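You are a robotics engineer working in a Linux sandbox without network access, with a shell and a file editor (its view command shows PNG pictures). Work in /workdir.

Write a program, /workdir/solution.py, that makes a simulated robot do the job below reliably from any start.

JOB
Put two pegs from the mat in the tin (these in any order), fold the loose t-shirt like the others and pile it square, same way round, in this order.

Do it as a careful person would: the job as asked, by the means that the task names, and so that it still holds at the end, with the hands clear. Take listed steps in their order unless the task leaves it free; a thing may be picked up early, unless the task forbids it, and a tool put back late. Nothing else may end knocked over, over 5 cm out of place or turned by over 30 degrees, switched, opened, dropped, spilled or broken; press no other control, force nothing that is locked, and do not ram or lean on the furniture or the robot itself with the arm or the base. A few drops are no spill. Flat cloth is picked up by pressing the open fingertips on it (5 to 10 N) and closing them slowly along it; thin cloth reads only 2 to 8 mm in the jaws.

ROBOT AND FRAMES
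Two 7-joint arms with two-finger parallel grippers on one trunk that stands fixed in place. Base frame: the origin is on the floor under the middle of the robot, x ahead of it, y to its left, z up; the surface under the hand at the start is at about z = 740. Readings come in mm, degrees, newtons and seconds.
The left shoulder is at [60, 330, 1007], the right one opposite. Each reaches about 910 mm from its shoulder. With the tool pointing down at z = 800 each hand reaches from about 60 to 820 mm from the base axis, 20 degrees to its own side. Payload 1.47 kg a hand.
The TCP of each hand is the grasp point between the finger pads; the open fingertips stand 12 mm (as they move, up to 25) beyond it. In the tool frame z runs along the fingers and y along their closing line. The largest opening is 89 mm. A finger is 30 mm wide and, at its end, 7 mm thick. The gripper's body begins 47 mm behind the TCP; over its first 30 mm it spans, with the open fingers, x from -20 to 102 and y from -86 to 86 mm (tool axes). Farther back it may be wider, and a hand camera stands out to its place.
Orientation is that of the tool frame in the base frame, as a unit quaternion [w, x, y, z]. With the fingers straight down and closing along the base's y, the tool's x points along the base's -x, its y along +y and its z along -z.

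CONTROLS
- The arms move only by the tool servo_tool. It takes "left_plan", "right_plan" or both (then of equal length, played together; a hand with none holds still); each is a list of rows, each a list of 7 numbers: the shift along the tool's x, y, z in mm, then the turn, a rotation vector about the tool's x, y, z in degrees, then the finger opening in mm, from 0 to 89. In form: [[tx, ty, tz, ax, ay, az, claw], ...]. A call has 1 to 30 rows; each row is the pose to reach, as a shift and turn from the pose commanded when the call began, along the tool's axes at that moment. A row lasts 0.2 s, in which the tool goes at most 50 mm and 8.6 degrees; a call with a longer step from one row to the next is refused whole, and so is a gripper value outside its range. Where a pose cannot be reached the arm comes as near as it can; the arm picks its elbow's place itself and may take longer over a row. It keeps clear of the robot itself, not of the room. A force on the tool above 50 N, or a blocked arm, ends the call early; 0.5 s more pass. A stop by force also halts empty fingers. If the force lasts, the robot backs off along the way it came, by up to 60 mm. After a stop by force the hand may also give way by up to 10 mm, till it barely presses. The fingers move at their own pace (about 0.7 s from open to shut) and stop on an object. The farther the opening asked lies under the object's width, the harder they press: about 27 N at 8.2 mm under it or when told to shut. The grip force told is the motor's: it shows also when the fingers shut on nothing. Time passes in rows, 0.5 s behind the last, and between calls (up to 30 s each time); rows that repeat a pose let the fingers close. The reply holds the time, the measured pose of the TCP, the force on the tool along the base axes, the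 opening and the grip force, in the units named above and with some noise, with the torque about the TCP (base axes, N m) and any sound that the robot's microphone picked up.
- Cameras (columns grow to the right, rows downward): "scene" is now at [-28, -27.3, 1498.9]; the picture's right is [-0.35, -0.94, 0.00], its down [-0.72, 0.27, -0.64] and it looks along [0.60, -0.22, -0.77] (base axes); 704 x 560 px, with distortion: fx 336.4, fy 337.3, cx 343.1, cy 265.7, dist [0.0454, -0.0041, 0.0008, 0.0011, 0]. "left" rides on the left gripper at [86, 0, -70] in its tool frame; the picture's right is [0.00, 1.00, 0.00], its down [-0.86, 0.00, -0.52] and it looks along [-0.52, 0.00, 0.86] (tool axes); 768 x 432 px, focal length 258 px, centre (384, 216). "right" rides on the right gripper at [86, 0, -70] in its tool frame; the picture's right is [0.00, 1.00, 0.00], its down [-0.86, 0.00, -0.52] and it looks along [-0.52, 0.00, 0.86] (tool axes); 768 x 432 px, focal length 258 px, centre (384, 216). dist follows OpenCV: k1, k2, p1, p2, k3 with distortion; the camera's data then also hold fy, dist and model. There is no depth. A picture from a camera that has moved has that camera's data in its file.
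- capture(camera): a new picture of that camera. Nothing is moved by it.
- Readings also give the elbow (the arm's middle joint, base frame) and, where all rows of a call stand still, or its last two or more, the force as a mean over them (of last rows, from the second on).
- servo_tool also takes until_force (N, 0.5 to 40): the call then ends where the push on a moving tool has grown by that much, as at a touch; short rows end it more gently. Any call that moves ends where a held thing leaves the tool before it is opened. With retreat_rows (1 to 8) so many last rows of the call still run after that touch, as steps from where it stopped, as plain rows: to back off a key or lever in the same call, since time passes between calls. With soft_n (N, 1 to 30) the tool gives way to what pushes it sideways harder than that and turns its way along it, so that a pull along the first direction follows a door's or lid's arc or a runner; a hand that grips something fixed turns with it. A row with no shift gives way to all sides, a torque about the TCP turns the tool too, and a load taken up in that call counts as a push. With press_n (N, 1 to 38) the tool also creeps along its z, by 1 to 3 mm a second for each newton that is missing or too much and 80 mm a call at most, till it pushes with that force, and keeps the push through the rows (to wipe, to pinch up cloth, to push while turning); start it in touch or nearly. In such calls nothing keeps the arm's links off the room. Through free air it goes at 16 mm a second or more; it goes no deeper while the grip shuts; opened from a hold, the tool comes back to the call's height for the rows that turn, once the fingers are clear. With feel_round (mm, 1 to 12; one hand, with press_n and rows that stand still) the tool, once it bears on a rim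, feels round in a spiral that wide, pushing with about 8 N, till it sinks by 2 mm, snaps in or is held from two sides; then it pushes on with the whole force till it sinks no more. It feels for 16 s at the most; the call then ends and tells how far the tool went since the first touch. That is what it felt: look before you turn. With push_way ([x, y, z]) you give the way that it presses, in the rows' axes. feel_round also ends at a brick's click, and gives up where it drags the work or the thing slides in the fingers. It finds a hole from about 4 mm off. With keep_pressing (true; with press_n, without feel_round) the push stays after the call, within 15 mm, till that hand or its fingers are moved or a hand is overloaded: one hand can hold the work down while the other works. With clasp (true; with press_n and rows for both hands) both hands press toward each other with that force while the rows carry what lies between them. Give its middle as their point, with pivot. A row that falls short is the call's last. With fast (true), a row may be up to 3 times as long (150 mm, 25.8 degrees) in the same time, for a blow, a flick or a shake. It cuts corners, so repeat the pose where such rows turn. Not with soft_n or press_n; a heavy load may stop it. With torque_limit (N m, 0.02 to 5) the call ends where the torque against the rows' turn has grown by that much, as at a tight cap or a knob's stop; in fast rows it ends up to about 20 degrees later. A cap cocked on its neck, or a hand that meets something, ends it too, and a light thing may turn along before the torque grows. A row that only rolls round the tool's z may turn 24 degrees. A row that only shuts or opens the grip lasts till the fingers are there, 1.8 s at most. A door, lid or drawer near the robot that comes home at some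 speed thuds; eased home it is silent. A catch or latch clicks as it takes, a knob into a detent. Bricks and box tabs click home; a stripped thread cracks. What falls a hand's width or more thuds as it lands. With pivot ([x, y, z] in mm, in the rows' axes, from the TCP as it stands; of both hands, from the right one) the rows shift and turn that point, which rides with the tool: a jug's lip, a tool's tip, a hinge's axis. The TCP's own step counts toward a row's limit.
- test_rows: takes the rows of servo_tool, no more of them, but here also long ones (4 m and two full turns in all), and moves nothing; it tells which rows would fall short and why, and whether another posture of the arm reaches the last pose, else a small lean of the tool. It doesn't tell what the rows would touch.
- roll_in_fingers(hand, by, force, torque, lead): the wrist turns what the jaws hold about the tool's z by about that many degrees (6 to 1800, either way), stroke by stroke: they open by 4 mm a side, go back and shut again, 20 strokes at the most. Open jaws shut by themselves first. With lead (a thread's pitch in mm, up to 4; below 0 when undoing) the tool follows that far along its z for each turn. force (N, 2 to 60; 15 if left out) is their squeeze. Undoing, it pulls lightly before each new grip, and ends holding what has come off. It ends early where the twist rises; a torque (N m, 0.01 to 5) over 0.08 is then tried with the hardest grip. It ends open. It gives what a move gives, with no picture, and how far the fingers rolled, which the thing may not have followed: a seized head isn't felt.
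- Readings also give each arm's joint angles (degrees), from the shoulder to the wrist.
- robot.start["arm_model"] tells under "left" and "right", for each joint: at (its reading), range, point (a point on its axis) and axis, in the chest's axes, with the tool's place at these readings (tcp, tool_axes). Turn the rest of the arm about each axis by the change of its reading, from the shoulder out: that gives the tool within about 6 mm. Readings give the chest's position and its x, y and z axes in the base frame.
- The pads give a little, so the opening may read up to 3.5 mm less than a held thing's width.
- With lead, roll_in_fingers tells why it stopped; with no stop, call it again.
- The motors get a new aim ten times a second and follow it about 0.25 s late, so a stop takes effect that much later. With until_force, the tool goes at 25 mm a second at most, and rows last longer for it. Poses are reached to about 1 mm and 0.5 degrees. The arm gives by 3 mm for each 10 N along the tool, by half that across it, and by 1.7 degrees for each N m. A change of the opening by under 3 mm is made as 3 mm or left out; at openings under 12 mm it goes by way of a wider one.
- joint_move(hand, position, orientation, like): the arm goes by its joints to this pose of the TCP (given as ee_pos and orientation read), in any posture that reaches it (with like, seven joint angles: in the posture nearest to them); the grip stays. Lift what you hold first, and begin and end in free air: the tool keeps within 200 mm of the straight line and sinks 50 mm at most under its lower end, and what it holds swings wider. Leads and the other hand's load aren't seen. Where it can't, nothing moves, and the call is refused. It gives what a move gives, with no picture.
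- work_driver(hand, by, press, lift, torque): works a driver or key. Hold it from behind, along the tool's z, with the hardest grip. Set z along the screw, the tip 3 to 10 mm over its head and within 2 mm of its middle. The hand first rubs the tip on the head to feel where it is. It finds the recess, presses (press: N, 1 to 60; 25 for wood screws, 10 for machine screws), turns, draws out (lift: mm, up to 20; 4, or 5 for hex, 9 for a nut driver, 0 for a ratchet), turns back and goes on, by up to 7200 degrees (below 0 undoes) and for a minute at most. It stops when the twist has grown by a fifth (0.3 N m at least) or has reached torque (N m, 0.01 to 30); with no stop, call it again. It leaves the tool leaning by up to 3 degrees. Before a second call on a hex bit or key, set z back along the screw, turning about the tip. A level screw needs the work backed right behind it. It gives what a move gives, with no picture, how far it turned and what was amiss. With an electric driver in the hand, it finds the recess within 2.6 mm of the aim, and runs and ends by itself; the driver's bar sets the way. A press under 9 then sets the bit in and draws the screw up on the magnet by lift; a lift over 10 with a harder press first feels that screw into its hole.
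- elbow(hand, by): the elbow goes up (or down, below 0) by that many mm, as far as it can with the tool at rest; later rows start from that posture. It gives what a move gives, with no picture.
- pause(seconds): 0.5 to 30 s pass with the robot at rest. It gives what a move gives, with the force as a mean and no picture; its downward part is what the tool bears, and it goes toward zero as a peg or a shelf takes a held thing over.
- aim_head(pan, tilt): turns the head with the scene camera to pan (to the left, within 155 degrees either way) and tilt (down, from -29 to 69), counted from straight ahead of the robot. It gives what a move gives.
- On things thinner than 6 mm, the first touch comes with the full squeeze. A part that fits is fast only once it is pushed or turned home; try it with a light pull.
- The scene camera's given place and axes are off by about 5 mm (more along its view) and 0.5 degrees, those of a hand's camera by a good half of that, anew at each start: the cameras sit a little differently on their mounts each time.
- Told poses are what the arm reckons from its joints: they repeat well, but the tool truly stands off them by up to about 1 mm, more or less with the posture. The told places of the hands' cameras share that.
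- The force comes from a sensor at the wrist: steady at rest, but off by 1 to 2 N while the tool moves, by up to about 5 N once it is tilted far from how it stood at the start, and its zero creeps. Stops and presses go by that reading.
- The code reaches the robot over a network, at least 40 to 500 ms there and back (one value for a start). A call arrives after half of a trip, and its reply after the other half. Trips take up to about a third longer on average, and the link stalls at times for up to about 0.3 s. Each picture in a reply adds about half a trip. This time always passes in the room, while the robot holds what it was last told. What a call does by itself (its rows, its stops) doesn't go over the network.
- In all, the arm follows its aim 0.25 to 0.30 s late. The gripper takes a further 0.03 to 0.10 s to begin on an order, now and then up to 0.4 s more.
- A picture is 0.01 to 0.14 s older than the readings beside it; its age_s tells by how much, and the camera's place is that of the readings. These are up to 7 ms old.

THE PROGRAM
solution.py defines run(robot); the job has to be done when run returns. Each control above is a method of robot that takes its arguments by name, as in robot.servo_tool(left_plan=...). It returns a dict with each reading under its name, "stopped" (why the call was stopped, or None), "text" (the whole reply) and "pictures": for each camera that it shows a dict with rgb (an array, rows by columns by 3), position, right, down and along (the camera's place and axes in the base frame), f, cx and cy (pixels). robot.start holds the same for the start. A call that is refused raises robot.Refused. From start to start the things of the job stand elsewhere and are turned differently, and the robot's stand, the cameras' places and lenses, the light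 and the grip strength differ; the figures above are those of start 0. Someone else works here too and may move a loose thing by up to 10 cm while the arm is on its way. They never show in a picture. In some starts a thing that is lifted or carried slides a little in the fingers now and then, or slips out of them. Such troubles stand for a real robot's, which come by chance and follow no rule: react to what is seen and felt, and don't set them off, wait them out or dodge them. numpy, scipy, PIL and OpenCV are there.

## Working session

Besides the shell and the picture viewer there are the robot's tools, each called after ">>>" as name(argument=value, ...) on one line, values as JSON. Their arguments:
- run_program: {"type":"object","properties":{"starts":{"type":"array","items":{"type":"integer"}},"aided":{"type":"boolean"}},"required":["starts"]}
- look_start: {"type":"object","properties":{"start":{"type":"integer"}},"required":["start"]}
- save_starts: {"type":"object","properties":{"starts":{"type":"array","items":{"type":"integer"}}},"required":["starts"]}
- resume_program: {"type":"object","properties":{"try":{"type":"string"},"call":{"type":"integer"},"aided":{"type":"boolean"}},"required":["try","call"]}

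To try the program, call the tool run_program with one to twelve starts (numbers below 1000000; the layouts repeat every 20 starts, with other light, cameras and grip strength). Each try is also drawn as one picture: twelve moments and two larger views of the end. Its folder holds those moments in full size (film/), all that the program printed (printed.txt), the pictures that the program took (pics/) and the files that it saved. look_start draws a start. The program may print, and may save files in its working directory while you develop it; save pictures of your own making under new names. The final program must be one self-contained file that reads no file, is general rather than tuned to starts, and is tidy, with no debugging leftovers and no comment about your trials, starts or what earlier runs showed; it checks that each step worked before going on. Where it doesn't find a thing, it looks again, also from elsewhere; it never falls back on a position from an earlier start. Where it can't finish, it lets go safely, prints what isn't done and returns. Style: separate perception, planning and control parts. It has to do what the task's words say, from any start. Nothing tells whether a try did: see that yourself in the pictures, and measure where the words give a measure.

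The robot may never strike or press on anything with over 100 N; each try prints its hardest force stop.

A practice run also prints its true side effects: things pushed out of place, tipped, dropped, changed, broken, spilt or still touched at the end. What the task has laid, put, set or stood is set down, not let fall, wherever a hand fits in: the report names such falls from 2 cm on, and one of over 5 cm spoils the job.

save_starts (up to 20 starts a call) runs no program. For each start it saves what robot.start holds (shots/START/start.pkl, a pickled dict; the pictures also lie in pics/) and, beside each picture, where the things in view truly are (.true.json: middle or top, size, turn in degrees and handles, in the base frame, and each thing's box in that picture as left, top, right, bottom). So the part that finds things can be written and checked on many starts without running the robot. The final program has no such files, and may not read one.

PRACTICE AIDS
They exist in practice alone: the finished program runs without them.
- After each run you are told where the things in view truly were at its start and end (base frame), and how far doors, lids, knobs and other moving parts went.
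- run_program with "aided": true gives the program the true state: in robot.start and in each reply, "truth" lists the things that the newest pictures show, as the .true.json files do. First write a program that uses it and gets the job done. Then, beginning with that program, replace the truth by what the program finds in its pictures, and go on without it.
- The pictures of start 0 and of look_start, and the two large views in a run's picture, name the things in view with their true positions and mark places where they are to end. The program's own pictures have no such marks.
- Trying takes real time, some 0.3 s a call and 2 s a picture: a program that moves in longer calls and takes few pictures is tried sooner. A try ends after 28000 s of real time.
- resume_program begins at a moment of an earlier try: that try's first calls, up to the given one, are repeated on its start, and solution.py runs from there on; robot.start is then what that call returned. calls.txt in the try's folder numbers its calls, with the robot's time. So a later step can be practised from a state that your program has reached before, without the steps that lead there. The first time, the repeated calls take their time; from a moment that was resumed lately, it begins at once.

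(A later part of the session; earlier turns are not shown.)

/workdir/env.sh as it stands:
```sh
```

```bash
cd /workdir; cat parts/3_planning.py parts/4_control.py
```

```text
# ------------------------------------------------------------------ planning

TOOL_DOWN = np.diag([1.0, -1.0, -1.0])
WRIST_NEAREST, WRIST_REACH = 180.0, 622.0
FOLD_HALF, HEM_FOLD_HALF = 107.0, 101.0
PACK_X, BOARD_X = 648.0, 465.0

Grip = namedtuple("Grip", "spot inward opening lean", defaults=[None])


def lean_matrix(lean):
    return Rotation.from_rotvec([lean[1], -lean[0], 0.0], degrees=True).as_matrix()


def finger_axis(lean):
    return lean_matrix(lean) @ [0.0, 0.0, -1.0]


def tool_matrix(yaw, lean):
    """The tool's axes when it is turned by `yaw` and its fingers then lean along the vector `lean`."""
    return lean_matrix(lean) @ Rotation.from_euler("z", yaw, degrees=True).as_matrix() @ TOOL_DOWN


def tip_length(opening):
    """How far the fingertips stand beyond the TCP."""
    return 25.0 - 13.0 * ((opening + 10.0) ** 2 - 100.0) / 9701.0


def wrist_distance(hand, point, lean):
    along = finger_axis(lean)
    d = point - 247.0 * along - SHOULDER[hand]
    axial = d @ along
    return math.hypot(length(d - axial * along) - 76.0, axial)


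def reach_lean(hand, point, wish=(0.0, 0.0), beyond=0.0):
    """The lean nearest to the wish with which the TCP, or a point so far beyond it, gets to the point."""
    out = unit((point - SHOULDER[hand])[:2])

    def distance(lean):
        return wrist_distance(hand, point - beyond * finger_axis(lean), lean)

    if distance(wish) < WRIST_NEAREST:
        out = -out
    leans = [wish + angle * out for angle in range(0, 91, 3)]
    for lean in leans:
        if WRIST_NEAREST <= distance(lean) <= WRIST_REACH:
            return lean
    return min(leans, key=distance)


def natural_yaw(hand, point):
    return heading(np.asarray(point[:2]) - SHOULDER[hand][:2])


def jaw_yaw(hand, point, closing, prefer=None):
    """A yaw within the wrist's range at which the jaws close along the heading `closing`."""
    middle = natural_yaw(hand, point)
    first = middle + wrap(closing + 90.0 - middle, 180.0)
    options = [yaw for yaw in (first - 180, first, first + 180) if abs(yaw - middle) < 135]
    return min(options, key=lambda yaw: abs(yaw - (middle if prefer is None else prefer)))


def pinch_posture(hand, grip):
    """Closing direction and lean that put both fingertips on the table at the grip; None if out of reach."""
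    point = at(grip.spot, TABLE_Z + 25)
    if grip.lean is not None and wrist_distance(hand, point, grip.lean) <= WRIST_REACH:
        return grip.inward, grip.lean
    options = []
    for turn in range(-90, 90, 10):
        inward = way(heading(grip.inward) + turn)
        side = across(inward) * math.copysign(1, across(inward) @ (point - SHOULDER[hand])[:2])
        for angle in range(0, 52, 3):
            if wrist_distance(hand, point, angle * side) <= WRIST_REACH:
                options.append((angle + 0.5 * abs(turn), turn, inward, angle * side))
                break
    return min(options, key=lambda option: option[:2])[2:] if options else None


def can_pinch(hand, grip, obstacles):
    """Whether the grip is on the table, in reach, and leaves the fingers clear of the boxes given."""
    posture = pinch_posture(hand, grip)
    if posture is None or grip.spot[0] < TABLE_NEAR + 5:
        return False
    closing, lean = posture
    tips = grip.spot + np.outer([-1, 1], closing) * (grip.opening / 2 + 4)
    knuckles = tips - unit(lean) * 50 * math.tan(math.radians(length(lean)))
    return all(gap_to(box, np.vstack([tips, knuckles])).min() > 18 for box in obstacles)


def peg_grip(peg, obstacles):
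    """The place on a peg, in its own frame, at which the fingers stand freest, and how free that is."""
    finger = np.array([(side * u, v) for side in (1, -1) for u in (18, 26) for v in (-15, 0, 15)])

    def freedom(shift):
        return min([8.0] + [gap_to(box, peg.frame.world(finger + shift)).min() for box in obstacles]) - 0.1 * length(shift)

    shift = max((np.array([u, v]) for u in (0, -4, 4) for v in (0, -10, 10, -18, 18)), key=freedom)
    return shift, freedom(shift)


def tip_grip(tip, inset, opening):
    """A grip that gathers a corner of the cloth from its sides."""
    point, inward = tip
    return Grip(point + inset * inward, across(inward), opening)


def corner_grip(mask, outward, inset, opening):
    """A grip that closes along the diagonal of the cloth's outermost corner in that direction."""
    return Grip(outermost(mask, outward) - inset * unit(outward), -unit(outward), opening)


def cuff_grip(frame, side, share):
    """A grip on a flat sleeve's cuff, that share of the way from its tip to its foot."""
    point = frame.world((SLEEVE_TIP + share * (SLEEVE_FOOT - SLEEVE_TIP)) * (side, 1))
    return tip_grip((point, unit(frame.world((200 * side, 145)) - point)), 23, 34)


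def rumpled_sleeve_grip(mask, frame, side):
    edge = outline(mask & (GRID[..., 0] > TABLE_NEAR + 15))
    u, v = frame.local(edge).T
    return tip_grip(tip_at(mask, edge[np.argmax(side * u - 2 * np.maximum(np.abs(v - 145) - 75, 0))]), 17, 34)


def sleeve_grips(view, mask, obstacles):
    """Grips with which the shirt, laid toward the robot, comes to lie face down, and how far its hem then swings left.

    Where only the right hand can take hold, the other sleeve has to be found by letting the shirt hang.
    """
    fits = {side: find_flank(mask, side) for side in (1, -1)}
    seen = min(fits, key=lambda side: fits[side].error)
    frame, error = fits[seen]
    if error > 7.5:
        return {}, 0.0
    if error > 4.0:
        return {"right": rumpled_sleeve_grip(mask, frame, seen)}, 0.0
    if sample(signed_distance(mask), frame.world([(-125 * seen, 80)]))[0] > 0:
        return {"right": cuff_grip(frame, seen, 1.0)}, 0.0
    wearers_left = 1 if is_face_up(view, mask, frame) else -1
    if wearers_left == seen:
        return {"right": cuff_grip(frame, seen, 1.0)}, 0.0
    right = rumpled_sleeve_grip(mask, frame, wearers_left)
    for share in (0.0, 0.35, 0.7, 1.0):
        left = cuff_grip(frame, seen, share)
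        if left.spot[1] > right.spot[1] + 150 and can_pinch("left", left, obstacles):
            return {"right": right, "left": left}, 60.0 * share
    return {"right": right}, 0.0


def hem_grips(mask, frame, obstacles):
    """A grip on each end of the hem, or None if one of them is hemmed in."""
    grips = {hand: corner_grip(mask, SIDE[hand] * frame.u + frame.v, 20, 28.0) for hand in HANDS}
    for hand in HANDS:
        options = [grips[hand]._replace(spot=grips[hand].spot - SIDE[hand] * shift * frame.u) for shift in (0, 12, 24)]
        grips[hand] = next((grip for grip in options if can_pinch(hand, grip, obstacles)), None)
    return grips if all(grips.values()) else None


def free_up_to(tin):
    """The y at which the free middle of the table ends on the left."""
    return float(box_corners(tin)[:, 1].min()) if tin is not None else -150.0


def lay_line(tin, pile, room):
    """The y along which the shirt is laid: between tin and pile, near the left hand, but with that much room to the tin."""
    left = free_up_to(tin)
    return min(left - room, max((left + box_corners(pile)[:, 1].max()) / 2, -340.0))


def pack_grips(pack, mask):
    """A grip on each end of the folded shirt's fold."""
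    inward = {hand: unit(pack.frame.v - SIDE[hand] * pack.frame.u) for hand in HANDS}
    return {hand: tip_grip((outermost(mask, -inward[hand]), inward[hand]), 18, 44.0) for hand in HANDS}


def left_reach(y, z, lean):
    """The largest x at which the left hand's fingertips get to this y and z with that much lean."""
    for x in range(750, 500, -5):
        tips = np.array([x, y, z])
        outward = lean * way(natural_yaw("left", tips))
        if wrist_distance("left", tips - finger_axis(outward) * tip_length(0), outward) <= WRIST_REACH:
            break
    return float(x)


def side_crease(frame, side):
    return Frame(frame.world((side * FOLD_HALF, 0)), frame.angle)


def hem_fold(mask, frame, side):
    """Grip and crease that turn in an end of the hem, from the armpit down."""
    start, end = frame.world(np.array([ARMPIT, (HEM_FOLD_HALF, HEM_END[1])]) * (side, 1))
    crease, outward = Frame(start, heading(end - start)), side * frame.u + frame.v
    return Grip(outermost(mask, outward) - 14 * outward, -side * crease.u, 26.0), crease


def side_fold(mask, frame, side, stretch, obstacles):
    """How far that stretch of a side reaches out, and a grip where it reaches farthest."""
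    u, v = frame.local(outline(mask)).T
    reach = np.where((v > stretch[0]) & (v < stretch[1]), side * u, 0)
    along = np.clip(np.median(v[reach > reach.max() - 3]), 40, v.max() - 16)
    grips = [Grip(frame.world((side * (reach.max() - inset), along)), -side * frame.u, 26.0) for inset in (16, 28, 40, 52)]
    return reach.max(), next((grip for grip in grips if can_pinch("right", grip, obstacles)), grips[0])


def board_route(start, end):
    """Frames through which the board's near edge is drawn.

    The board keeps off the far side of the table's middle, and it turns only while it travels sideways.
    """
    turn, travel = wrap(end.angle - start.angle), abs(end.origin[1] - start.origin[1])
    if travel < 6 * abs(turn):
        swung = Frame(start.world((-6 * turn, 0)), end.angle)
        return [swung] + board_route(swung, end)
    if travel < 200:
        return [end]
    inner, outer = sorted((start, end), key=lambda frame: -frame.origin[1])
    return [Frame(inner.origin - (4, 0.45 * travel), inner.angle + 0.35 * wrap(outer.angle - inner.angle)), end]


# ------------------------------------------------------------------- control

class Arms:
    """Moves the hands through poses given as place, yaw, lean and opening."""

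    def __init__(self, robot):
        self.robot = robot
        self.reply = robot.start
        self.claw = {hand: self.gap(hand) for hand in HANDS}

    def position(self, hand):
        return np.array(self.reply[hand + "_ee_pos"], float)

    def matrix(self, hand):
        w, x, y, z = self.reply[hand + "_orientation"]
        return Rotation.from_quat([x, y, z, w]).as_matrix()

    def fingertips(self, hand):
        return self.position(hand) + self.matrix(hand)[:, 2] * tip_length(self.gap(hand))

    def gap(self, hand):
        return self.reply[hand + "_finger_gap"]

    def span(self):
        return length(self.fingertips("left") - self.fingertips("right"))

    def holds(self, hand):
        return self.claw[hand] == 0 and self.gap(hand) > 1.0

    def state(self, hand):
        """x, y, z, yaw, lean along x, lean along y and opening."""
        m = self.matrix(hand)
        lean = unit(m[:2, 2]) * math.degrees(math.acos(np.clip(-m[2, 2], -1, 1)))
        yaw = heading((lean_matrix(lean).T @ m)[:, 0])
        rough = natural_yaw(hand, self.position(hand)) + SIDE[hand] * self.reply[hand + "_joint angles"][6]
        return np.r_[self.position(hand), rough + wrap(yaw - rough), lean, self.claw[hand]]

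    def yaw(self, hand):
        return self.state(hand)[3]

    def picture(self, camera):
        return self.robot.capture(camera=camera)["pictures"][camera]

    def move(self, *legs, **options):
        """Goes through legs, each a dict of the hands' goals and maybe its least number of "rows"."""
        hands = [hand for hand in HANDS if any(hand in leg for leg in legs)]
        scale = 3.0 if options.get("fast") else 1.0
        now = {hand: self.state(hand) for hand in hands}
        holding = [hand for hand in HANDS if self.holds(hand)]
        path = []
        for leg in legs:
            goal = {hand: self._goal(hand, now[hand], **leg.get(hand, {})) for hand in hands}
            count = leg.get("rows", 1)
            for change in (goal[hand] - now[hand] for hand in hands):
                turn = abs(change[3]) + length(change[4:6])
                count = max(count, math.ceil(length(change[:3]) / (49.0 * scale)), math.ceil(turn / (8.4 * scale)))
            path += [{hand: now[hand] + (goal[hand] - now[hand]) * (i + 1) / count for hand in hands} for i in range(count)]
            now = goal
        while path:
            part, path = path[:28], path[28:]
            plans = {hand + "_plan": self._rows(hand, [states[hand] for states in part]) for hand in hands}
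            self.reply = self.robot.servo_tool(**plans, **options)
            self.claw.update({hand: part[-1][hand][6] for hand in hands})
            stopped = self.reply["stopped"]
            if any(self.claw[hand] == 0 and not self.holds(hand) for hand in holding):
                raise Mishap("something slipped out of the fingers")
            if stopped and "left the tool" in stopped:
                reached = np.argmin([sum(length(states[hand][:3] - self.position(hand)) for hand in hands) for states in part])
                path = part[reached:] + path
            elif stopped and "until_force" in options:
                return
            elif stopped or "out of reach" in self.reply["text"]:
                raise Mishap(stopped or "a pose was out of reach")

    @staticmethod
    def _goal(hand, state, tcp=None, tips=None, yaw=None, lean=None, wish=(0.0, 0.0), claw=None):
        """A place is that of the TCP or of the fingertips; with no lean given the hand keeps as near the wish as it can."""
        goal = state.copy()
        if yaw is not None:
            goal[3] = yaw
        if claw is not None:
            goal[6] = claw
        if lean is not None:
            goal[4:6] = lean
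        if tcp is not None or tips is not None:
            place, beyond = (np.asarray(tcp, float), 0.0) if tips is None else (tips, tip_length(goal[6]))
            if lean is None:
                goal[4:6] = reach_lean(hand, place, wish, beyond)
            goal[:3] = place - beyond * finger_axis(goal[4:6])
        return goal

    def _rows(self, hand, states):
        origin, axes = self.position(hand), self.matrix(hand)
        rows = []
        for s in states:
            turn = Rotation.from_matrix(axes.T @ tool_matrix(s[3], s[4:6])).as_rotvec(degrees=True)
            rows.append([float(v) for v in (*(axes.T @ (s[:3] - origin)), *turn, np.clip(s[6], 0, 89))])
        return rows

    def swing_to(self, hand, tcp, yaw, lean):
        """Goes by the joints into the posture with the elbow up and the wrist in mid range."""
        out = natural_yaw(hand, tcp)
        like = [-SIDE[hand] * out, 0, 0, 100, 0, 70, SIDE[hand] * (yaw - out)]
        x, y, z, w = Rotation.from_matrix(tool_matrix(yaw, lean)).as_quat()
        self.reply = self.robot.joint_move(hand=hand, position=[float(v) for v in tcp],
                                           orientation=[float(v) for v in (w, x, y, z)], like=[float(v) for v in like])

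    def untwist(self, hand):
        """Brings the elbow back up if it has wandered far to a side."""
        if abs(self.reply[hand + "_joint angles"][2]) > 70:
            state = self.state(hand)
            with contextlib.suppress(self.robot.Refused):
                self.swing_to(hand, state[:3], state[3], state[4:6])

    def shifted(self, hand, shift, **goal):
        """The goal that shifts a hand and keeps its lean."""
        return dict(tcp=self.position(hand) + shift, lean=self.state(hand)[4:6], **goal)

    def press(self, hand, force, *legs):
        """Goes through the legs while the hand pushes straight down."""
        self.move(*legs, press_n=force, push_way=[float(v) for v in self.matrix(hand).T @ [0, 0, -1.0]])

    def pinch(self, grips, surface=TABLE_Z, prefer=None, anchored=True):
        """Presses the open fingertips on the cloth and closes them; if anchored, the inner finger stays put."""
        over, down, slide = {}, {}, {}
        for hand, grip in grips.items():
            inward, lean = pinch_posture(hand, grip)
            tilt = math.radians(length(lean))
            tips = at(grip.spot + unit(lean) * min(8.0, length(lean)), surface + 8 + 15 * math.sin(tilt))
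            yaw = jaw_yaw(hand, tips, heading(inward), (prefer or {}).get(hand))
            over[hand] = dict(tips=tips + [0, 0, 70], yaw=yaw, lean=lean, claw=grip.opening)
            down[hand] = dict(tips=tips, lean=lean)
            slide[hand] = at(inward, 0) * (grip.opening / 2 if anchored else 1.5)
        self.move(over, {"rows": 1}, fast=True)
        self.move(down, {"rows": 1})
        for hand, grip in grips.items():
            closing = [{hand: self.shifted(hand, slide[hand] * share, claw=claw)}
                       for share, claw in ((0.25, grip.opening * 0.75), (0.5, max(grip.opening * 0.5, 12)), (1.0, 0))]
            self.press(hand, 7, {"rows": 3}, *closing, {"rows": 1})
            if not self.holds(hand):
                raise Mishap("the %s hand caught no cloth" % hand)

    def let_go(self, hands, opening=28.0):
        """Opens the fingers and draws them back and up."""
        def back(hand, along, up):
            return dict(tips=self.fingertips(hand) - along * self.matrix(hand)[:, 2] + (0, 0, up), wish=self.state(hand)[4:6])

        self.move({hand: dict(claw=opening) for hand in hands}, {hand: back(hand, 30, 0) for hand in hands},
                  {hand: back(hand, 50, 25) for hand in hands})
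```

```bash
cd /workdir; cat parts/5_job.py; cat dev/spy.py; cat env.sh; ls dev tmp sim runs | head -150
```

```text
# ----------------------------------------------------------------------- job

LOOK_DOWN = (31.0, 0.0)
LIFT = 60.0
OVERVIEW = dict(tcp=(380.0, -400.0, 1200.0), yaw=0.0, lean=LOOK_DOWN, claw=89.0)
PARKED = dict(tcp=(400.0, 90.0, 1000.0), yaw=-45.0, lean=(0.0, 0.0), claw=89.0)


def from_above(xy, height):
    """The goal at which a hand's camera looks straight down on a place from that height."""
    return dict(tcp=at(np.asarray(xy) - (38.0, 0.0), TABLE_Z + height - 104.0), yaw=0.0, lean=LOOK_DOWN, claw=89.0)


class Job:
    def __init__(self, robot):
        self.arms = Arms(robot)
        self.tin = None
        self.pile = None
        self.board = None
        self.home = None

    def obstacles(self):
        return [box for box in (self.tin, self.pile) if box is not None]

    def pinch(self, grips, **options):
        for hand, grip in grips.items():
            if not can_pinch(hand, grip, self.obstacles()):
                raise Mishap("the %s hand cannot get at the cloth" % hand)
        self.arms.pinch(grips, **options)

    def get_ready(self):
        self.arms.swing_to("left", PARKED["tcp"], PARKED["yaw"], PARKED["lean"])
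        self.arms.swing_to("right", OVERVIEW["tcp"], OVERVIEW["yaw"], OVERVIEW["lean"])

    def look_from(self, hand, goal, **others):
        goals = {hand: goal, **others}
        low = {h: self.arms.shifted(h, (0, 0, 880 - self.arms.position(h)[2])) for h in goals if self.arms.position(h)[2] < 840}
        self.arms.move(*([low] if low else []), goals, {"rows": 2}, fast=True)
        for h in goals:
            self.arms.untwist(h)
        return self.arms.picture(hand)

    # ---- pegs

    def sort_pegs(self, picture):
        """The pegs in the tin and those outside it."""
        inside, outside = [], []
        for peg in find_pegs(picture) if self.tin else []:
            (inside if np.abs(self.tin.frame.local(peg.frame.origin)).max() < 55 else outside).append(peg)
        return inside, outside

    def put_pegs(self):
        stations = [((470, -30), 400), ((600, -150), 420), ((450, 100), 420), ((450, -200), 420)]
        station = 0
        for _ in range(14):
            try:
                picture = self.look_from("left", from_above(*stations[station % len(stations)]))
                self.tin = find_tin(picture) or self.tin
                inside, outside = self.sort_pegs(picture)
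                if len(inside) >= 2:
                    return True
                if not outside:
                    station += 1
                    continue
                self.lay_peg(self.take_peg(outside), [self.tin.frame.local(peg.frame.origin) for peg in inside])
            except Mishap as mishap:
                print("Trying a peg again:", mishap)
                self.arms.move({"left": self.arms.shifted("left", (0, 0, 0), claw=40)},
                               {"left": self.arms.shifted("left", (0, 0, 60))})
        return False

    def take_peg(self, pegs):
        """Takes the freest of the pegs, after a close look; returns the way from the fingers to its middle."""
        arms = self.arms

        def grip_on(peg):
            return peg_grip(peg, [self.tin] + [other for other in pegs if other is not peg])

        peg = max(pegs, key=lambda peg: grip_on(peg)[1] - peg.frame.origin[0] / 1000)
        for _ in range(5):
            yaw = jaw_yaw("left", peg.frame.origin, peg.frame.angle + 90)
            arms.move({"left": dict(tcp=at(peg.frame.origin, TABLE_Z + 105), yaw=yaw, claw=89)}, {"rows": 2}, fast=True)
            _, pegs = self.sort_pegs(arms.picture("left"))
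            if not pegs:
                raise Mishap("the peg is not where it was")
            aim = peg.frame
            peg = min(pegs, key=lambda seen: length(seen.frame.origin - aim.origin))
            if length(peg.frame.origin - aim.origin) < 15 and abs(wrap(peg.frame.angle - aim.angle, 180)) < 15:
                break
        spot = peg.frame.world(grip_on(peg)[0])
        yaw = jaw_yaw("left", spot, peg.frame.angle + 90, arms.yaw("left"))
        arms.move({"left": dict(tips=at(spot, TABLE_Z + 60), yaw=yaw, claw=36), "rows": 3},
                  {"left": dict(tips=at(spot, TABLE_Z + 30)), "rows": 2})
        arms.move({"left": dict(tips=at(spot, TABLE_Z - 3)), "rows": 7}, until_force=4)
        if arms.fingertips("left")[2] > TABLE_Z + 15:
            raise Mishap("a finger came down on something")
        arms.move({"left": arms.shifted("left", (0, 0, 4))}, {"left": dict(claw=0)})
        if not 9 < arms.gap("left") < 26:
            raise Mishap("the peg is not in the fingers")
        return (peg.frame.origin - spot) @ way(yaw)

    def lay_peg(self, ahead, taken):
        """Carries the peg low over the rim and sets it down beside those at the places `taken`."""
        arms = self.arms
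        height = TABLE_Z + TIN_RIM + 12
        arms.move({"left": dict(tips=at(arms.position("left"), height)), "rows": 2})
        for _ in range(4):
            tin = self.tin.frame
            yaw = jaw_yaw("left", tin.origin, tin.angle, arms.yaw("left"))
            spots = [(0.0, 19.0), (0.0, -19.0)]
            spot = tin.world(max(spots, key=lambda s: min((length(np.subtract(s, t)) for t in taken), default=0))) - ahead * way(yaw)
            arms.move({"left": dict(tips=at(spot, height), yaw=yaw), "rows": 4}, {"rows": 1})
            self.tin = find_tin(arms.picture("left")) or self.tin
            if length(self.tin.frame.origin - tin.origin) < 12:
                break
        arms.move({"left": dict(tips=at(spot, TABLE_Z + 4)), "rows": 11}, until_force=3)
        arms.move({"left": arms.shifted("left", (0, 0, 1), claw=32), "rows": 2}, {"rows": 1},
                  {"left": arms.shifted("left", (0, 0, 75))})

    # ---- pile and board

    def find_pile(self):
        """Measures the pile from two sides, which also gives its height, and the board under it."""
        guess = TABLE_Z + 45
        for goal in (OVERVIEW, from_above((500, -650), 520), from_above((500, -150), 520)):
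            first = self.look_from("right", goal, left=PARKED)
            self.tin = self.tin or find_tin(first)
            seen = find_folded(first, guess)
            if seen is None:
                continue
            second = self.look_from("right", from_above(seen[0].frame.origin - (40, 0), 460))
            close = find_folded(second, guess)
            self.board = close and find_board(second, close[0].frame)
            if self.board:
                top = crossing([np.asarray(p["position"]) for p in (first, second)], [seen[1], close[1]])[2]
                self.pile = Pile(*close[0], float(np.clip(top + 4, TABLE_Z + 45, TABLE_Z + 120)))
                self.home = self.board.frame
                return True
        return False

    def look_at_board(self, near):
        """Finds the board anew; the pile is taken to have gone with it."""
        for offset, height in (((-30, 0), 480), ((20, 60), 560), ((20, -60), 560)):
            picture = self.look_from("right", from_above(near.origin + offset, height), left=PARKED)
            board = find_board(picture, near)
            if board is not None:
                old, new, pile = self.board.frame, board.frame, self.pile.frame
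                self.pile = self.pile._replace(frame=Frame(new.world(old.local(pile.origin)), pile.angle + wrap(new.angle - old.angle)))
                self.board = board
                return picture
        raise Mishap("the board is not in sight")

    def slide_board(self, goal, turn=0):
        """Presses the open fingertips on the board's near margin and draws it to the goal.

        With the hand turned by 180 degrees its camera keeps clear of a higher pile.
        """
        arms = self.arms

        def near_edge(frame):
            return Frame(frame.world((-50, 8 - self.board.depth / 2)), frame.angle)

        def on_margin(edge, z):
            return dict(tips=at(edge.origin, z), yaw=edge.angle - turn, lean=edge.v, claw=89)

        def miss():
            return length(self.board.frame.origin - goal.origin) + 2 * abs(wrap(self.board.frame.angle - goal.angle))

        for attempt in range(5):
            if miss() < 18 + 6 * attempt:
                return
            start, low = near_edge(self.board.frame), TABLE_Z + BOARD_TOP + 5
            route = board_route(start, near_edge(goal))
            lag = np.sign(route[-1].origin[1] - ([start] + route)[-2].origin[1])
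            route[-1] = Frame(route[-1].origin + (0, 8 * lag), route[-1].angle + 2.5 * lag)
            arms.move({"right": on_margin(start, low + 100)}, {"rows": 1}, fast=True)
            arms.move({"right": on_margin(start, low)}, {"rows": 1})
            legs = [{"right": on_margin(b, low), "rows": 2 + int(length(b.origin - a.origin) / 28)}
                    for a, b in zip([start] + route, route)]
            arms.press("right", 32, {"rows": 3}, *legs, {"rows": 1})
            arms.move({"right": arms.shifted("right", at(-8 * goal.v, 90))})
            self.look_at_board(goal)
        if miss() > 45:
            raise Mishap("the board does not follow the hand")

    # ---- spreading

    def look_at_shirt(self, z=TABLE_Z + 4, first=OVERVIEW):
        for goal in (first, from_above((550, -650), 560), from_above((550, -150), 560)):
            view = View(self.look_from("right", goal, left=PARKED), z)
            found = cloth_blobs(view, self.pile)
            if found:
                return view, found[0]
        raise Mishap("the shirt is not in sight")

    def spread(self):
        """Gets the shirt to lie flat and face down with its collar toward the robot; returns its frame and outline."""
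        by_hem, corner = False, None
        for attempt in range(14):
            try:
                view, mask = self.look_at_shirt()
                hem = find_hem(mask)
                if hem is not None and find_motif(view, mask) is None:
                    frame, error = fit_pattern(mask, BODY, [hem])
                    if error < 6.0 and frame.local(GRID[mask])[:, 1].min() < 35:
                        return frame, mask
                grips = hem_grips(mask, hem, self.obstacles()) if hem is not None and not by_hem else None
                by_hem = grips is not None
                if by_hem:
                    self.lay_by_hem(grips)
                    continue
                grips, swing = sleeve_grips(view, mask, self.obstacles())
                if not grips or not can_pinch("right", grips["right"], self.obstacles()):
                    grips, swing = {"right": self.any_end(mask, corner, attempt)}, 0.0
                self.pinch(grips, anchored=False)
                if "left" not in grips:
                    self.take_lowest_corner()
                corner = self.lay_stretched(swing)
            except Mishap as mishap:
                print("Spreading the shirt again:", mishap)
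                by_hem, corner = False, None
                self.put_cloth_down()
        raise Mishap("the shirt would not lie flat")

    def any_end(self, mask, corner, attempt):
        """A grip on the end that hung lowest last time, else on another loose end at each attempt."""
        grips = [tip_grip(tip, 14, 30) for tip in loose_ends(mask)] + [Grip(GRID[mask].mean(0), way(90), 40)]
        grips = [grip for grip in grips if can_pinch("right", grip, self.obstacles())]
        if not grips:
            raise Mishap("no end of the shirt can be reached")
        if corner is not None:
            return min(grips, key=lambda grip: length(grip.spot - corner))
        return grips[attempt % min(len(grips), 3)]

    def take_lowest_corner(self):
        """Lets the shirt hang from the right hand, lays its lowest corner on the table and takes that with the left."""
        arms = self.arms
        arms.move({"right": dict(tips=arms.fingertips("right") + (0, 0, 140))},
                  {"right": dict(tcp=(420, -270, 1312), yaw=jaw_yaw("right", (420, -270), 0, arms.yaw("right")))})
        arms.move({"right": dict(tcp=(440, -270, 1280)), "rows": 2},
                  {"right": dict(tcp=(470, -550, 1005)), "left": dict(tcp=(430, -160, 960), yaw=-60, lean=25 * way(-60), claw=89)})
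        found = [blob & (GRID[..., 1] > -480) for blob in cloth_blobs(View(arms.picture("left"), TABLE_Z + 4), self.pile)]
        if not found or not found[0].any():
            raise Mishap("the hanging end did not come to lie on the table")
        self.pinch({"left": tip_grip(farthest_tip(found[0], arms.position("right")[:2]), 17, 34)}, anchored=False)

    def abreast(self, x, line, z, span, rows=1):
        """The leg that brings the fingertips of both hands to either side of the line y, but never into the pile."""
        places = {hand: np.array([x, line + SIDE[hand] * span / 2]) for hand in HANDS}
        return {**{hand: dict(tips=at(xy, z if gap_to(self.pile, xy) > 45 else max(z, self.pile.top + 20)))
                   for hand, xy in places.items()}, "rows": rows}

    def lay_stretched(self, swing):
        """Draws the shirt taut between the hands and lays it toward the robot; returns where the left hand let go."""
        arms, to = self.arms, self.abreast
        span = min(arms.span(), 420.0)
        line = lay_line(self.tin, self.pile, 225) - swing
        arms.move({hand: dict(tips=at(arms.fingertips(hand), max(arms.fingertips(hand)[2], 920))) for hand in HANDS},
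                  to(480, line, 1130, span))
        arms.move(to(480, line, 1130, 580, 16), until_force=2)
        span = arms.span() - 15
        arms.move(to(480, line, 1130, span), to(660, line, 1110, span, 6), to(630, line, 1000, span, 3),
                  to(385, line, 790, span), to(320, line, 758, span, 2))
        corner = arms.fingertips("left")[:2]
        arms.let_go(HANDS)
        return corner

    def lay_by_hem(self, grips):
        """Lifts the shirt by both ends of its hem, lowers it past the table's edge and draws it onto the table."""
        arms = self.arms
        self.pinch(grips)
        span = arms.span() + 4
        line = lay_line(self.tin, self.pile, 195)
        far = left_reach(line + span / 2, TABLE_Z + 28, 50)

        def to(x, z, rows=1):
            return self.abreast(x, line, z, span, rows)

        arms.move({hand: dict(tips=arms.fingertips(hand) + (-50, 0, 110)) for hand in HANDS},
                  to(400, 1150), to(300, 1235), to(235, 1235), {"rows": 2})
        arms.move(to(235, 1090), to(300, 1030, 2), to(far - 150, 850, 9), to(far, TABLE_Z + 28, 7))
        arms.let_go(HANDS)

    def put_cloth_down(self):
        """Lowers whatever cloth is still held onto the free middle of the table and opens the hands."""
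        arms = self.arms
        keeper = next((hand for hand in reversed(HANDS) if arms.holds(hand)), None)
        for hand in HANDS:
            if hand != keeper:
                arms.move({hand: dict(claw=40)}, {hand: dict(tcp=at(arms.position(hand), max(arms.position(hand)[2], 860)))})
                arms.move({hand: PARKED if hand == "left" else from_above((500, -620), 460)}, fast=True)
        if keeper:
            arms.move({keeper: dict(tips=at(arms.fingertips(keeper), 1000))}, {keeper: dict(tips=np.array([450, -340, 1260]))},
                      {keeper: dict(tips=np.array([490, -330, TABLE_Z + 80]))})
            arms.let_go([keeper])

    # ---- folding

    def fold_over(self, grip, crease):
        """Pinches an edge and lays it over on the other side of the crease."""
        arms = self.arms
        self.pinch({"right": grip})
        start = arms.fingertips("right")[:2]
        outward = -crease.u * np.sign(crease.u @ grip.inward)
        reach = max((start - crease.origin) @ outward, 8.0)

        def over(share, z, lean):
            return {"right": dict(tips=at(start - 2 * reach * share * outward, TABLE_Z + z), wish=lean * outward), "rows": 2}

        arms.move(over(0.17, 10 + 0.35 * reach, 0), over(0.5, 12 + 0.55 * reach, 10),
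                  over(0.85, 18 + 0.3 * reach, 25), over(1.0, 20, 35))
        arms.let_go(["right"], 22)

    def fold_hem_ends(self, frame, mask):
        for side in (1, -1):
            self.fold_over(*hem_fold(mask, frame, side))
            self.arms.move({"right": self.arms.shifted("right", (0, 0, 20))})

    def fold_sides(self, frame, mask):
        """Turns in the ends of the hem, then the sleeves, then whatever still stands out; returns frame and outline."""
        self.fold_hem_ends(frame, mask)
        for side in (1, -1):
            _, mask = self.look_at_shirt(TABLE_Z + 6)
            self.fold_over(side_fold(mask, frame, side, (30, 170), self.obstacles())[1], side_crease(frame, side))
        for _ in range(5):
            _, mask = self.look_at_shirt(TABLE_Z + 8)
            frame = fit_pattern(mask, STRIP, [frame]).frame
            folds = {side: side_fold(mask, frame, side, (0, 600), self.obstacles()) for side in (1, -1)}
            side = max(folds, key=lambda side: folds[side][0])
            if folds[side][0] < FOLD_HALF + 14:
                return frame, mask
            self.fold_over(folds[side][1], side_crease(frame, side))
        raise Mishap("the sides do not stay folded")

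    def slide_cloth(self, spot, shift):
        """Presses the open fingertips on the folded cloth and slides it over the table."""
        arms = self.arms
        low = TABLE_Z + 22
        lean = reach_lean("right", at(spot + shift, TABLE_Z + 20))
        yaw = heading(lean) if length(lean) else 0.0
        arms.move({"right": dict(tips=at(spot, low + 70), yaw=yaw, lean=lean, claw=89)}, {"rows": 1}, fast=True)
        arms.move({"right": dict(tips=at(spot, low), lean=lean)})
        arms.press("right", 5, {"rows": 5}, {"right": dict(tips=at(spot + shift, low), lean=lean), "rows": 11}, {"rows": 1})
        arms.move({"right": dict(tips=at(spot + shift, low + 70))})

    def fold_in_half(self, frame, mask):
        """Takes both shoulders, tows the hem into the left hand's reach and lays the collar over onto it."""
        arms = self.arms
        short = TABLE_NEAR + 8 - frame.world([(FOLD_HALF, 27), (-FOLD_HALF, 27)])[:, 0].min()
        if short > 0:
            self.slide_cloth(frame.world((0, HEM_END[1] - 35)), (short + 10) * frame.v)
            _, mask = self.look_at_shirt(TABLE_Z + 8)
            frame = fit_pattern(mask, STRIP, [Frame(frame.world((0, short + 10)), frame.angle)]).frame
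        u, v = frame.local(GRID[mask]).T
        hem = np.percentile(v[np.abs(u) < 80], 99.7)
        grips = {hand: corner_grip(mask & ON_TABLE, SIDE[hand] * frame.u - frame.v, 15, 26.0) for hand in HANDS}
        grips = {hand: grip._replace(lean=-20 * SIDE[hand] * across(grip.inward)) for hand, grip in grips.items()}
        self.pinch(grips, prefer={hand: SIDE[hand] * 45 for hand in HANDS})
        held = {hand: frame.local(arms.fingertips(hand)[:2]) for hand in HANDS}
        travel = hem + 6 - 2 * np.mean([place[1] for place in held.values()])
        end = frame.world(held["left"] + (0, travel))
        tow = max(end[0] - left_reach(end[1], TABLE_Z + 30, 45), 0.0)

        def to(shift, z, rows=1):
            return {**{hand: dict(tips=at(frame.world(held[hand] + (SIDE[hand] * 4, shift - tow)), TABLE_Z + z), wish=(0, -20 * SIDE[hand]))
                       for hand in HANDS}, "rows": rows}

        arms.move(to(tow * 0.8, 20), to(0, 22, 3))
        arms.move(*(to(travel * (1 - math.cos(turn)) / 2, 27 + 90 * math.sin(turn)) for turn in np.linspace(0, math.pi, 16)[1:]))
        arms.let_go(HANDS, 22)

    # ---- piling

    def look_at_pack(self, near):
        """The folded shirt's box and outline."""
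        view, mask = self.look_at_shirt(TABLE_Z + 12, from_above(near, 440))
        return bulk_box(GRID[mask], 0.0), mask

    def slide_pack(self, goal, near):
        """Slides the folded shirt till the middle of its fold is at the goal and both hands get at the fold's ends."""
        for attempt in range(4):
            pack, mask = self.look_at_pack(near)
            shift = goal - pack.frame.world((0, -pack.depth / 2))
            if length(shift) < 16 + 6 * attempt and all(can_pinch(hand, grip, self.obstacles()) for hand, grip in pack_grips(pack, mask).items()):
                return pack, mask
            self.slide_cloth(pack.frame.world((0, np.sign(shift[0]) * (pack.depth / 2 - 60))), shift)
            near = goal + (40, 0)
        raise Mishap("the folded shirt does not slide to its place")

    def pile_up(self):
        """Brings the pile within reach of both hands, lays the folded shirt on it and puts it back."""
        line = min(free_up_to(self.tin) - 175, -325.0)
        self.slide_pack(np.array([PACK_X, line]), (540, line))
        self.look_at_board(self.board.frame)
        self.home = self.board.frame
        self.slide_board(Frame((BOARD_X, line), 0))
        self.lay_on_pile(*self.slide_pack(np.array([PACK_X, self.pile.frame.origin[1]]), (PACK_X + 40, line)))
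        self.look_at_board(self.board.frame)
        self.slide_board(self.home, 180)

    def lay_on_pile(self, pack, mask):
        """Takes the folded shirt by both ends of its fold and draws it toward the robot onto the pile."""
        arms, frame = self.arms, pack.frame
        inward = {hand: unit(frame.v - SIDE[hand] * frame.u) for hand in HANDS}
        self.pinch(pack_grips(pack, mask), surface=TABLE_Z + 8, anchored=False)
        held = {hand: frame.local(arms.fingertips(hand)[:2]) for hand in HANDS}
        turn = wrap(self.board.frame.angle - frame.angle)
        yaws = {hand: arms.yaw(hand) + turn for hand in HANDS}
        pile, top = Frame(self.pile.frame.origin, self.board.frame.angle), self.pile.top

        def to(place, ahead, z, rows, lean):
            return {**{hand: dict(tips=at(place.world(held[hand] + (2 * SIDE[hand], ahead)), z), wish=lean * inward[hand], yaw=yaws[hand])
                       for hand in HANDS}, "rows": rows}

        arms.move(to(frame, 0, TABLE_Z + 50, 2, 10), to(frame, -20, top + LIFT, 4, 20))
        arms.move(to(pile, 130, top + LIFT, 7, 25), to(pile, 30, top + 35, 5, 30), to(pile, 0, top + 16, 3, 30), {"rows": 1})
        arms.let_go(HANDS, 40)

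    def run(self):
        self.get_ready()
        if not self.put_pegs():
            print("Not done: the pegs are not both in the tin.")
        self.find_pile()
        self.fold_in_half(*self.fold_sides(*self.spread()))
        self.pile_up()


def run(robot):
    Job(robot).run()
"""dev wrapper: logs calls, saves pictures with truth"""
import os,sys,time,json,traceback,builtins
import numpy as np
from PIL import Image
class Spy:
    def __init__(s,robot,core,scene=True,limit=4000):
        s.r=robot;s.start=robot.start;s.Refused=robot.Refused;s.core=core;s.t0=time.time();s.f=open('log.txt','a',buffering=1)
        s.n=0;s.calls=0;s.last=robot.start;s.truth=None;s.things={};s.scene=scene;s.limit=limit;s.see(robot.start)
        d=os.getcwd();s.id=int(d.split('start')[-1].split('_')[0]) if 'start' in d else 0
        core.print=lambda *a:s.log('PRINT',*a)
    def see(s,r):
        for t in r.get('truth') or []:
            if t['name']=='green t-shirt': s.truth=t
        s.all=r.get('truth')
    def log(s,*a): print(f'[{time.time()-s.t0:.0f}|{s.last["time"]}|c{s.calls}]',*a,file=s.f)
    def where(s):
        st=[f for f in traceback.extract_stack() if f.filename.endswith('core.py')]
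        names=[f.name for f in st if f.name not in('move','picture','run','look_from')]
        return '.'.join(names[-2:])
    def brief(s,r,hands):
        o=[]
        for h in hands:
            o.append(f"{h[0]} {np.round(r[h+'_ee_pos']).astype(int).tolist()} gap {r[h+'_finger_gap']} F {r[h+'_ft_force']} q {[round(q) for q in r[h+'_joint angles']]};".replace(', ',','))
        return o+[(r['stopped'] or '')[:90]]+[l[:170] for l in r['text'].split('\n') if 'reach' in l or 'sound' in l or 'heard' in l]
    def servo_tool(s,**k):
        if time.time()-s.t0>s.limit: raise TimeoutError
        r=s.last=s.r.servo_tool(**k);s.calls+=1;s.see(r);hs=[h for h in('left','right') if h+'_plan' in k]
        s.log(s.where(),len(k[hs[0]+'_plan']),*[a for a in k if 'plan' not in a and a!='push_way'],*s.brief(r,hs))
        if s.scene and 'peg' not in s.where() and 'press_n' not in k and any(k[h+'_plan'][-1][6]==0 for h in hs): s.capture(camera='scene')
        return r
    def joint_move(s,**k):
        r=s.last=s.r.joint_move(**k);s.calls+=1;s.log('joint',*s.brief(r,[k['hand']]));return r
    def capture(s,camera):
        r=s.r.capture(camera=camera);s.calls+=1;s.see(r);s.n+=1;p=r['pictures'][camera];tag=s.where().split('.')
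        tag=tag[-1] if tag[-1] not in('look_at_shirt','let_go','pinch') else tag[0]
        name=f'{camera[0]}{s.n:03d}_{tag}'
        Image.fromarray(p['rgb']).save(name+'.png',compress_level=1)
        json.dump({**{k:(v.tolist() if hasattr(v,'tolist') else v) for k,v in p.items() if k!='rgb'},'truth':s.truth,'all':s.all,'call':s.calls},open(name+'.json','w'))
        t=s.truth
        if camera!='scene': s.log('  pic',name,*([np.array(t['own_corners']+[t['neck']]).astype(int).tolist(),t['lies_open'],t['top_z']] if t else []))
        return r
    def __getattr__(s,n): return getattr(s.r,n)
    def watch(s,*names):
        def show(v):
            if isinstance(v,s.core.Frame): return f'F({v.origin[0]:.0f},{v.origin[1]:.0f},{v.angle:.1f})'
            if isinstance(v,np.ndarray): return 'mask' if v.size>9 else str(v.round(1).tolist())
            if isinstance(v,dict): return '{'+','.join(f'{a}:{show(b)}' for a,b in v.items())+'}'
            if isinstance(v,(tuple,list)): return '('+','.join(show(a) for a in v)+')'
            return f'{v:.1f}' if isinstance(v,(float,np.floating)) else str(v)
        s.show=show
        for n in names:
            def wrap(f,n=n):
                def g(*a,**k):
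                    v=f(*a,**k);s.log('  =',n,show(v));return v
                return g
            if hasattr(s.core,n): setattr(s.core,n,wrap(getattr(s.core,n)))
def main(robot,fn,**k):
    sys.path.insert(0,'/workdir/dev')
    import core
    spy=Spy(robot,core,**k)
    spy.watch('find_tin','find_pegs','find_folded','find_flank','find_hem','find_board','sleeve_grips','hem_grips','left_reach','is_face_up','lay_line','crossing','side_fold')
    try: fn(spy,core)
    except BaseException: spy.log(traceback.format_exc());print(traceback.format_exc()[-200:])
    spy.log('END')
dev:
__pycache__
base.py
build.sh
core.py
dry.py
ed.py
ex.py
fake.py
geo.py
lib.py
mont.py
spy.py
strip.py
tops.py

runs:
002_start1
003_start0
004_start0
004_start1
004_start10
004_start11
004_start12
004_start16
004_start17
004_start19
004_start2
004_start3
004_start4
004_start5
005_start0
005_start1
005_start10
005_start11
005_start2
005_start3
005_start4
005_start5
005_start6
005_start7
005_start8
005_start9
006_start1
006_start2
006_start4
006_start9
007_start0
007_start1
007_start10
007_start11
007_start2
007_start3
007_start4
007_start5
007_start6
007_start7
007_start8
007_start9
008_start10
008_start11
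008_start12
008_start13
008_start14
008_start15
008_start16
008_start17
008_start18
008_start19
008_start8
008_start9
009_start8
010_start11
011_start12
011_start13
011_start16
012_start0
012_start12
012_start13
012_start14
012_start6
012_start7
013_start13
013_start14
013_start27
013_start33
013_start6
013_start7
014_start14
014_start27
014_start34
014_start7
015_start6
016_start20
016_start21
016_start22
016_start23
016_start24
016_start25
016_start26
016_start27
016_start28
016_start29
016_start30
016_start31

sim:
cloth.py
e1.py
e2.py
e3.py
e4.py
e5.py
e6.py
e7.py
lib.py
pack_a130.npy
pack_a170.npy
pack_a45_120_0.npy
pack_a45_120_120.npy
pack_a45_120_60.npy
pack_a45_170_0.npy
pack_a45_60_0.npy
pack_a50.npy
pack_a70_120_0.npy
pack_a70_120_90.npy
pack_a90.npy
pack_b130.npy
pack_b170.npy
pack_b45_120_0.npy
pack_b45_120_120.npy
pack_b45_120_60.npy
pack_b45_170_0.npy
pack_b45_60_0.npy
pack_b50.npy
pack_b70_120_0.npy
pack_b70_120_90.npy
pack_b90.npy
pack_c130.npy
pack_c170.npy
pack_c45_120_0.npy
pack_c45_120_120.npy
pack_c45_120_60.npy
pack_c45_170_0.npy
pack_c45_60_0.npy
pack_c50.npy
pack_c70_120_0.npy
pack_c70_120_90.npy
pack_c90.npy
strip_30000_hs.npy
```

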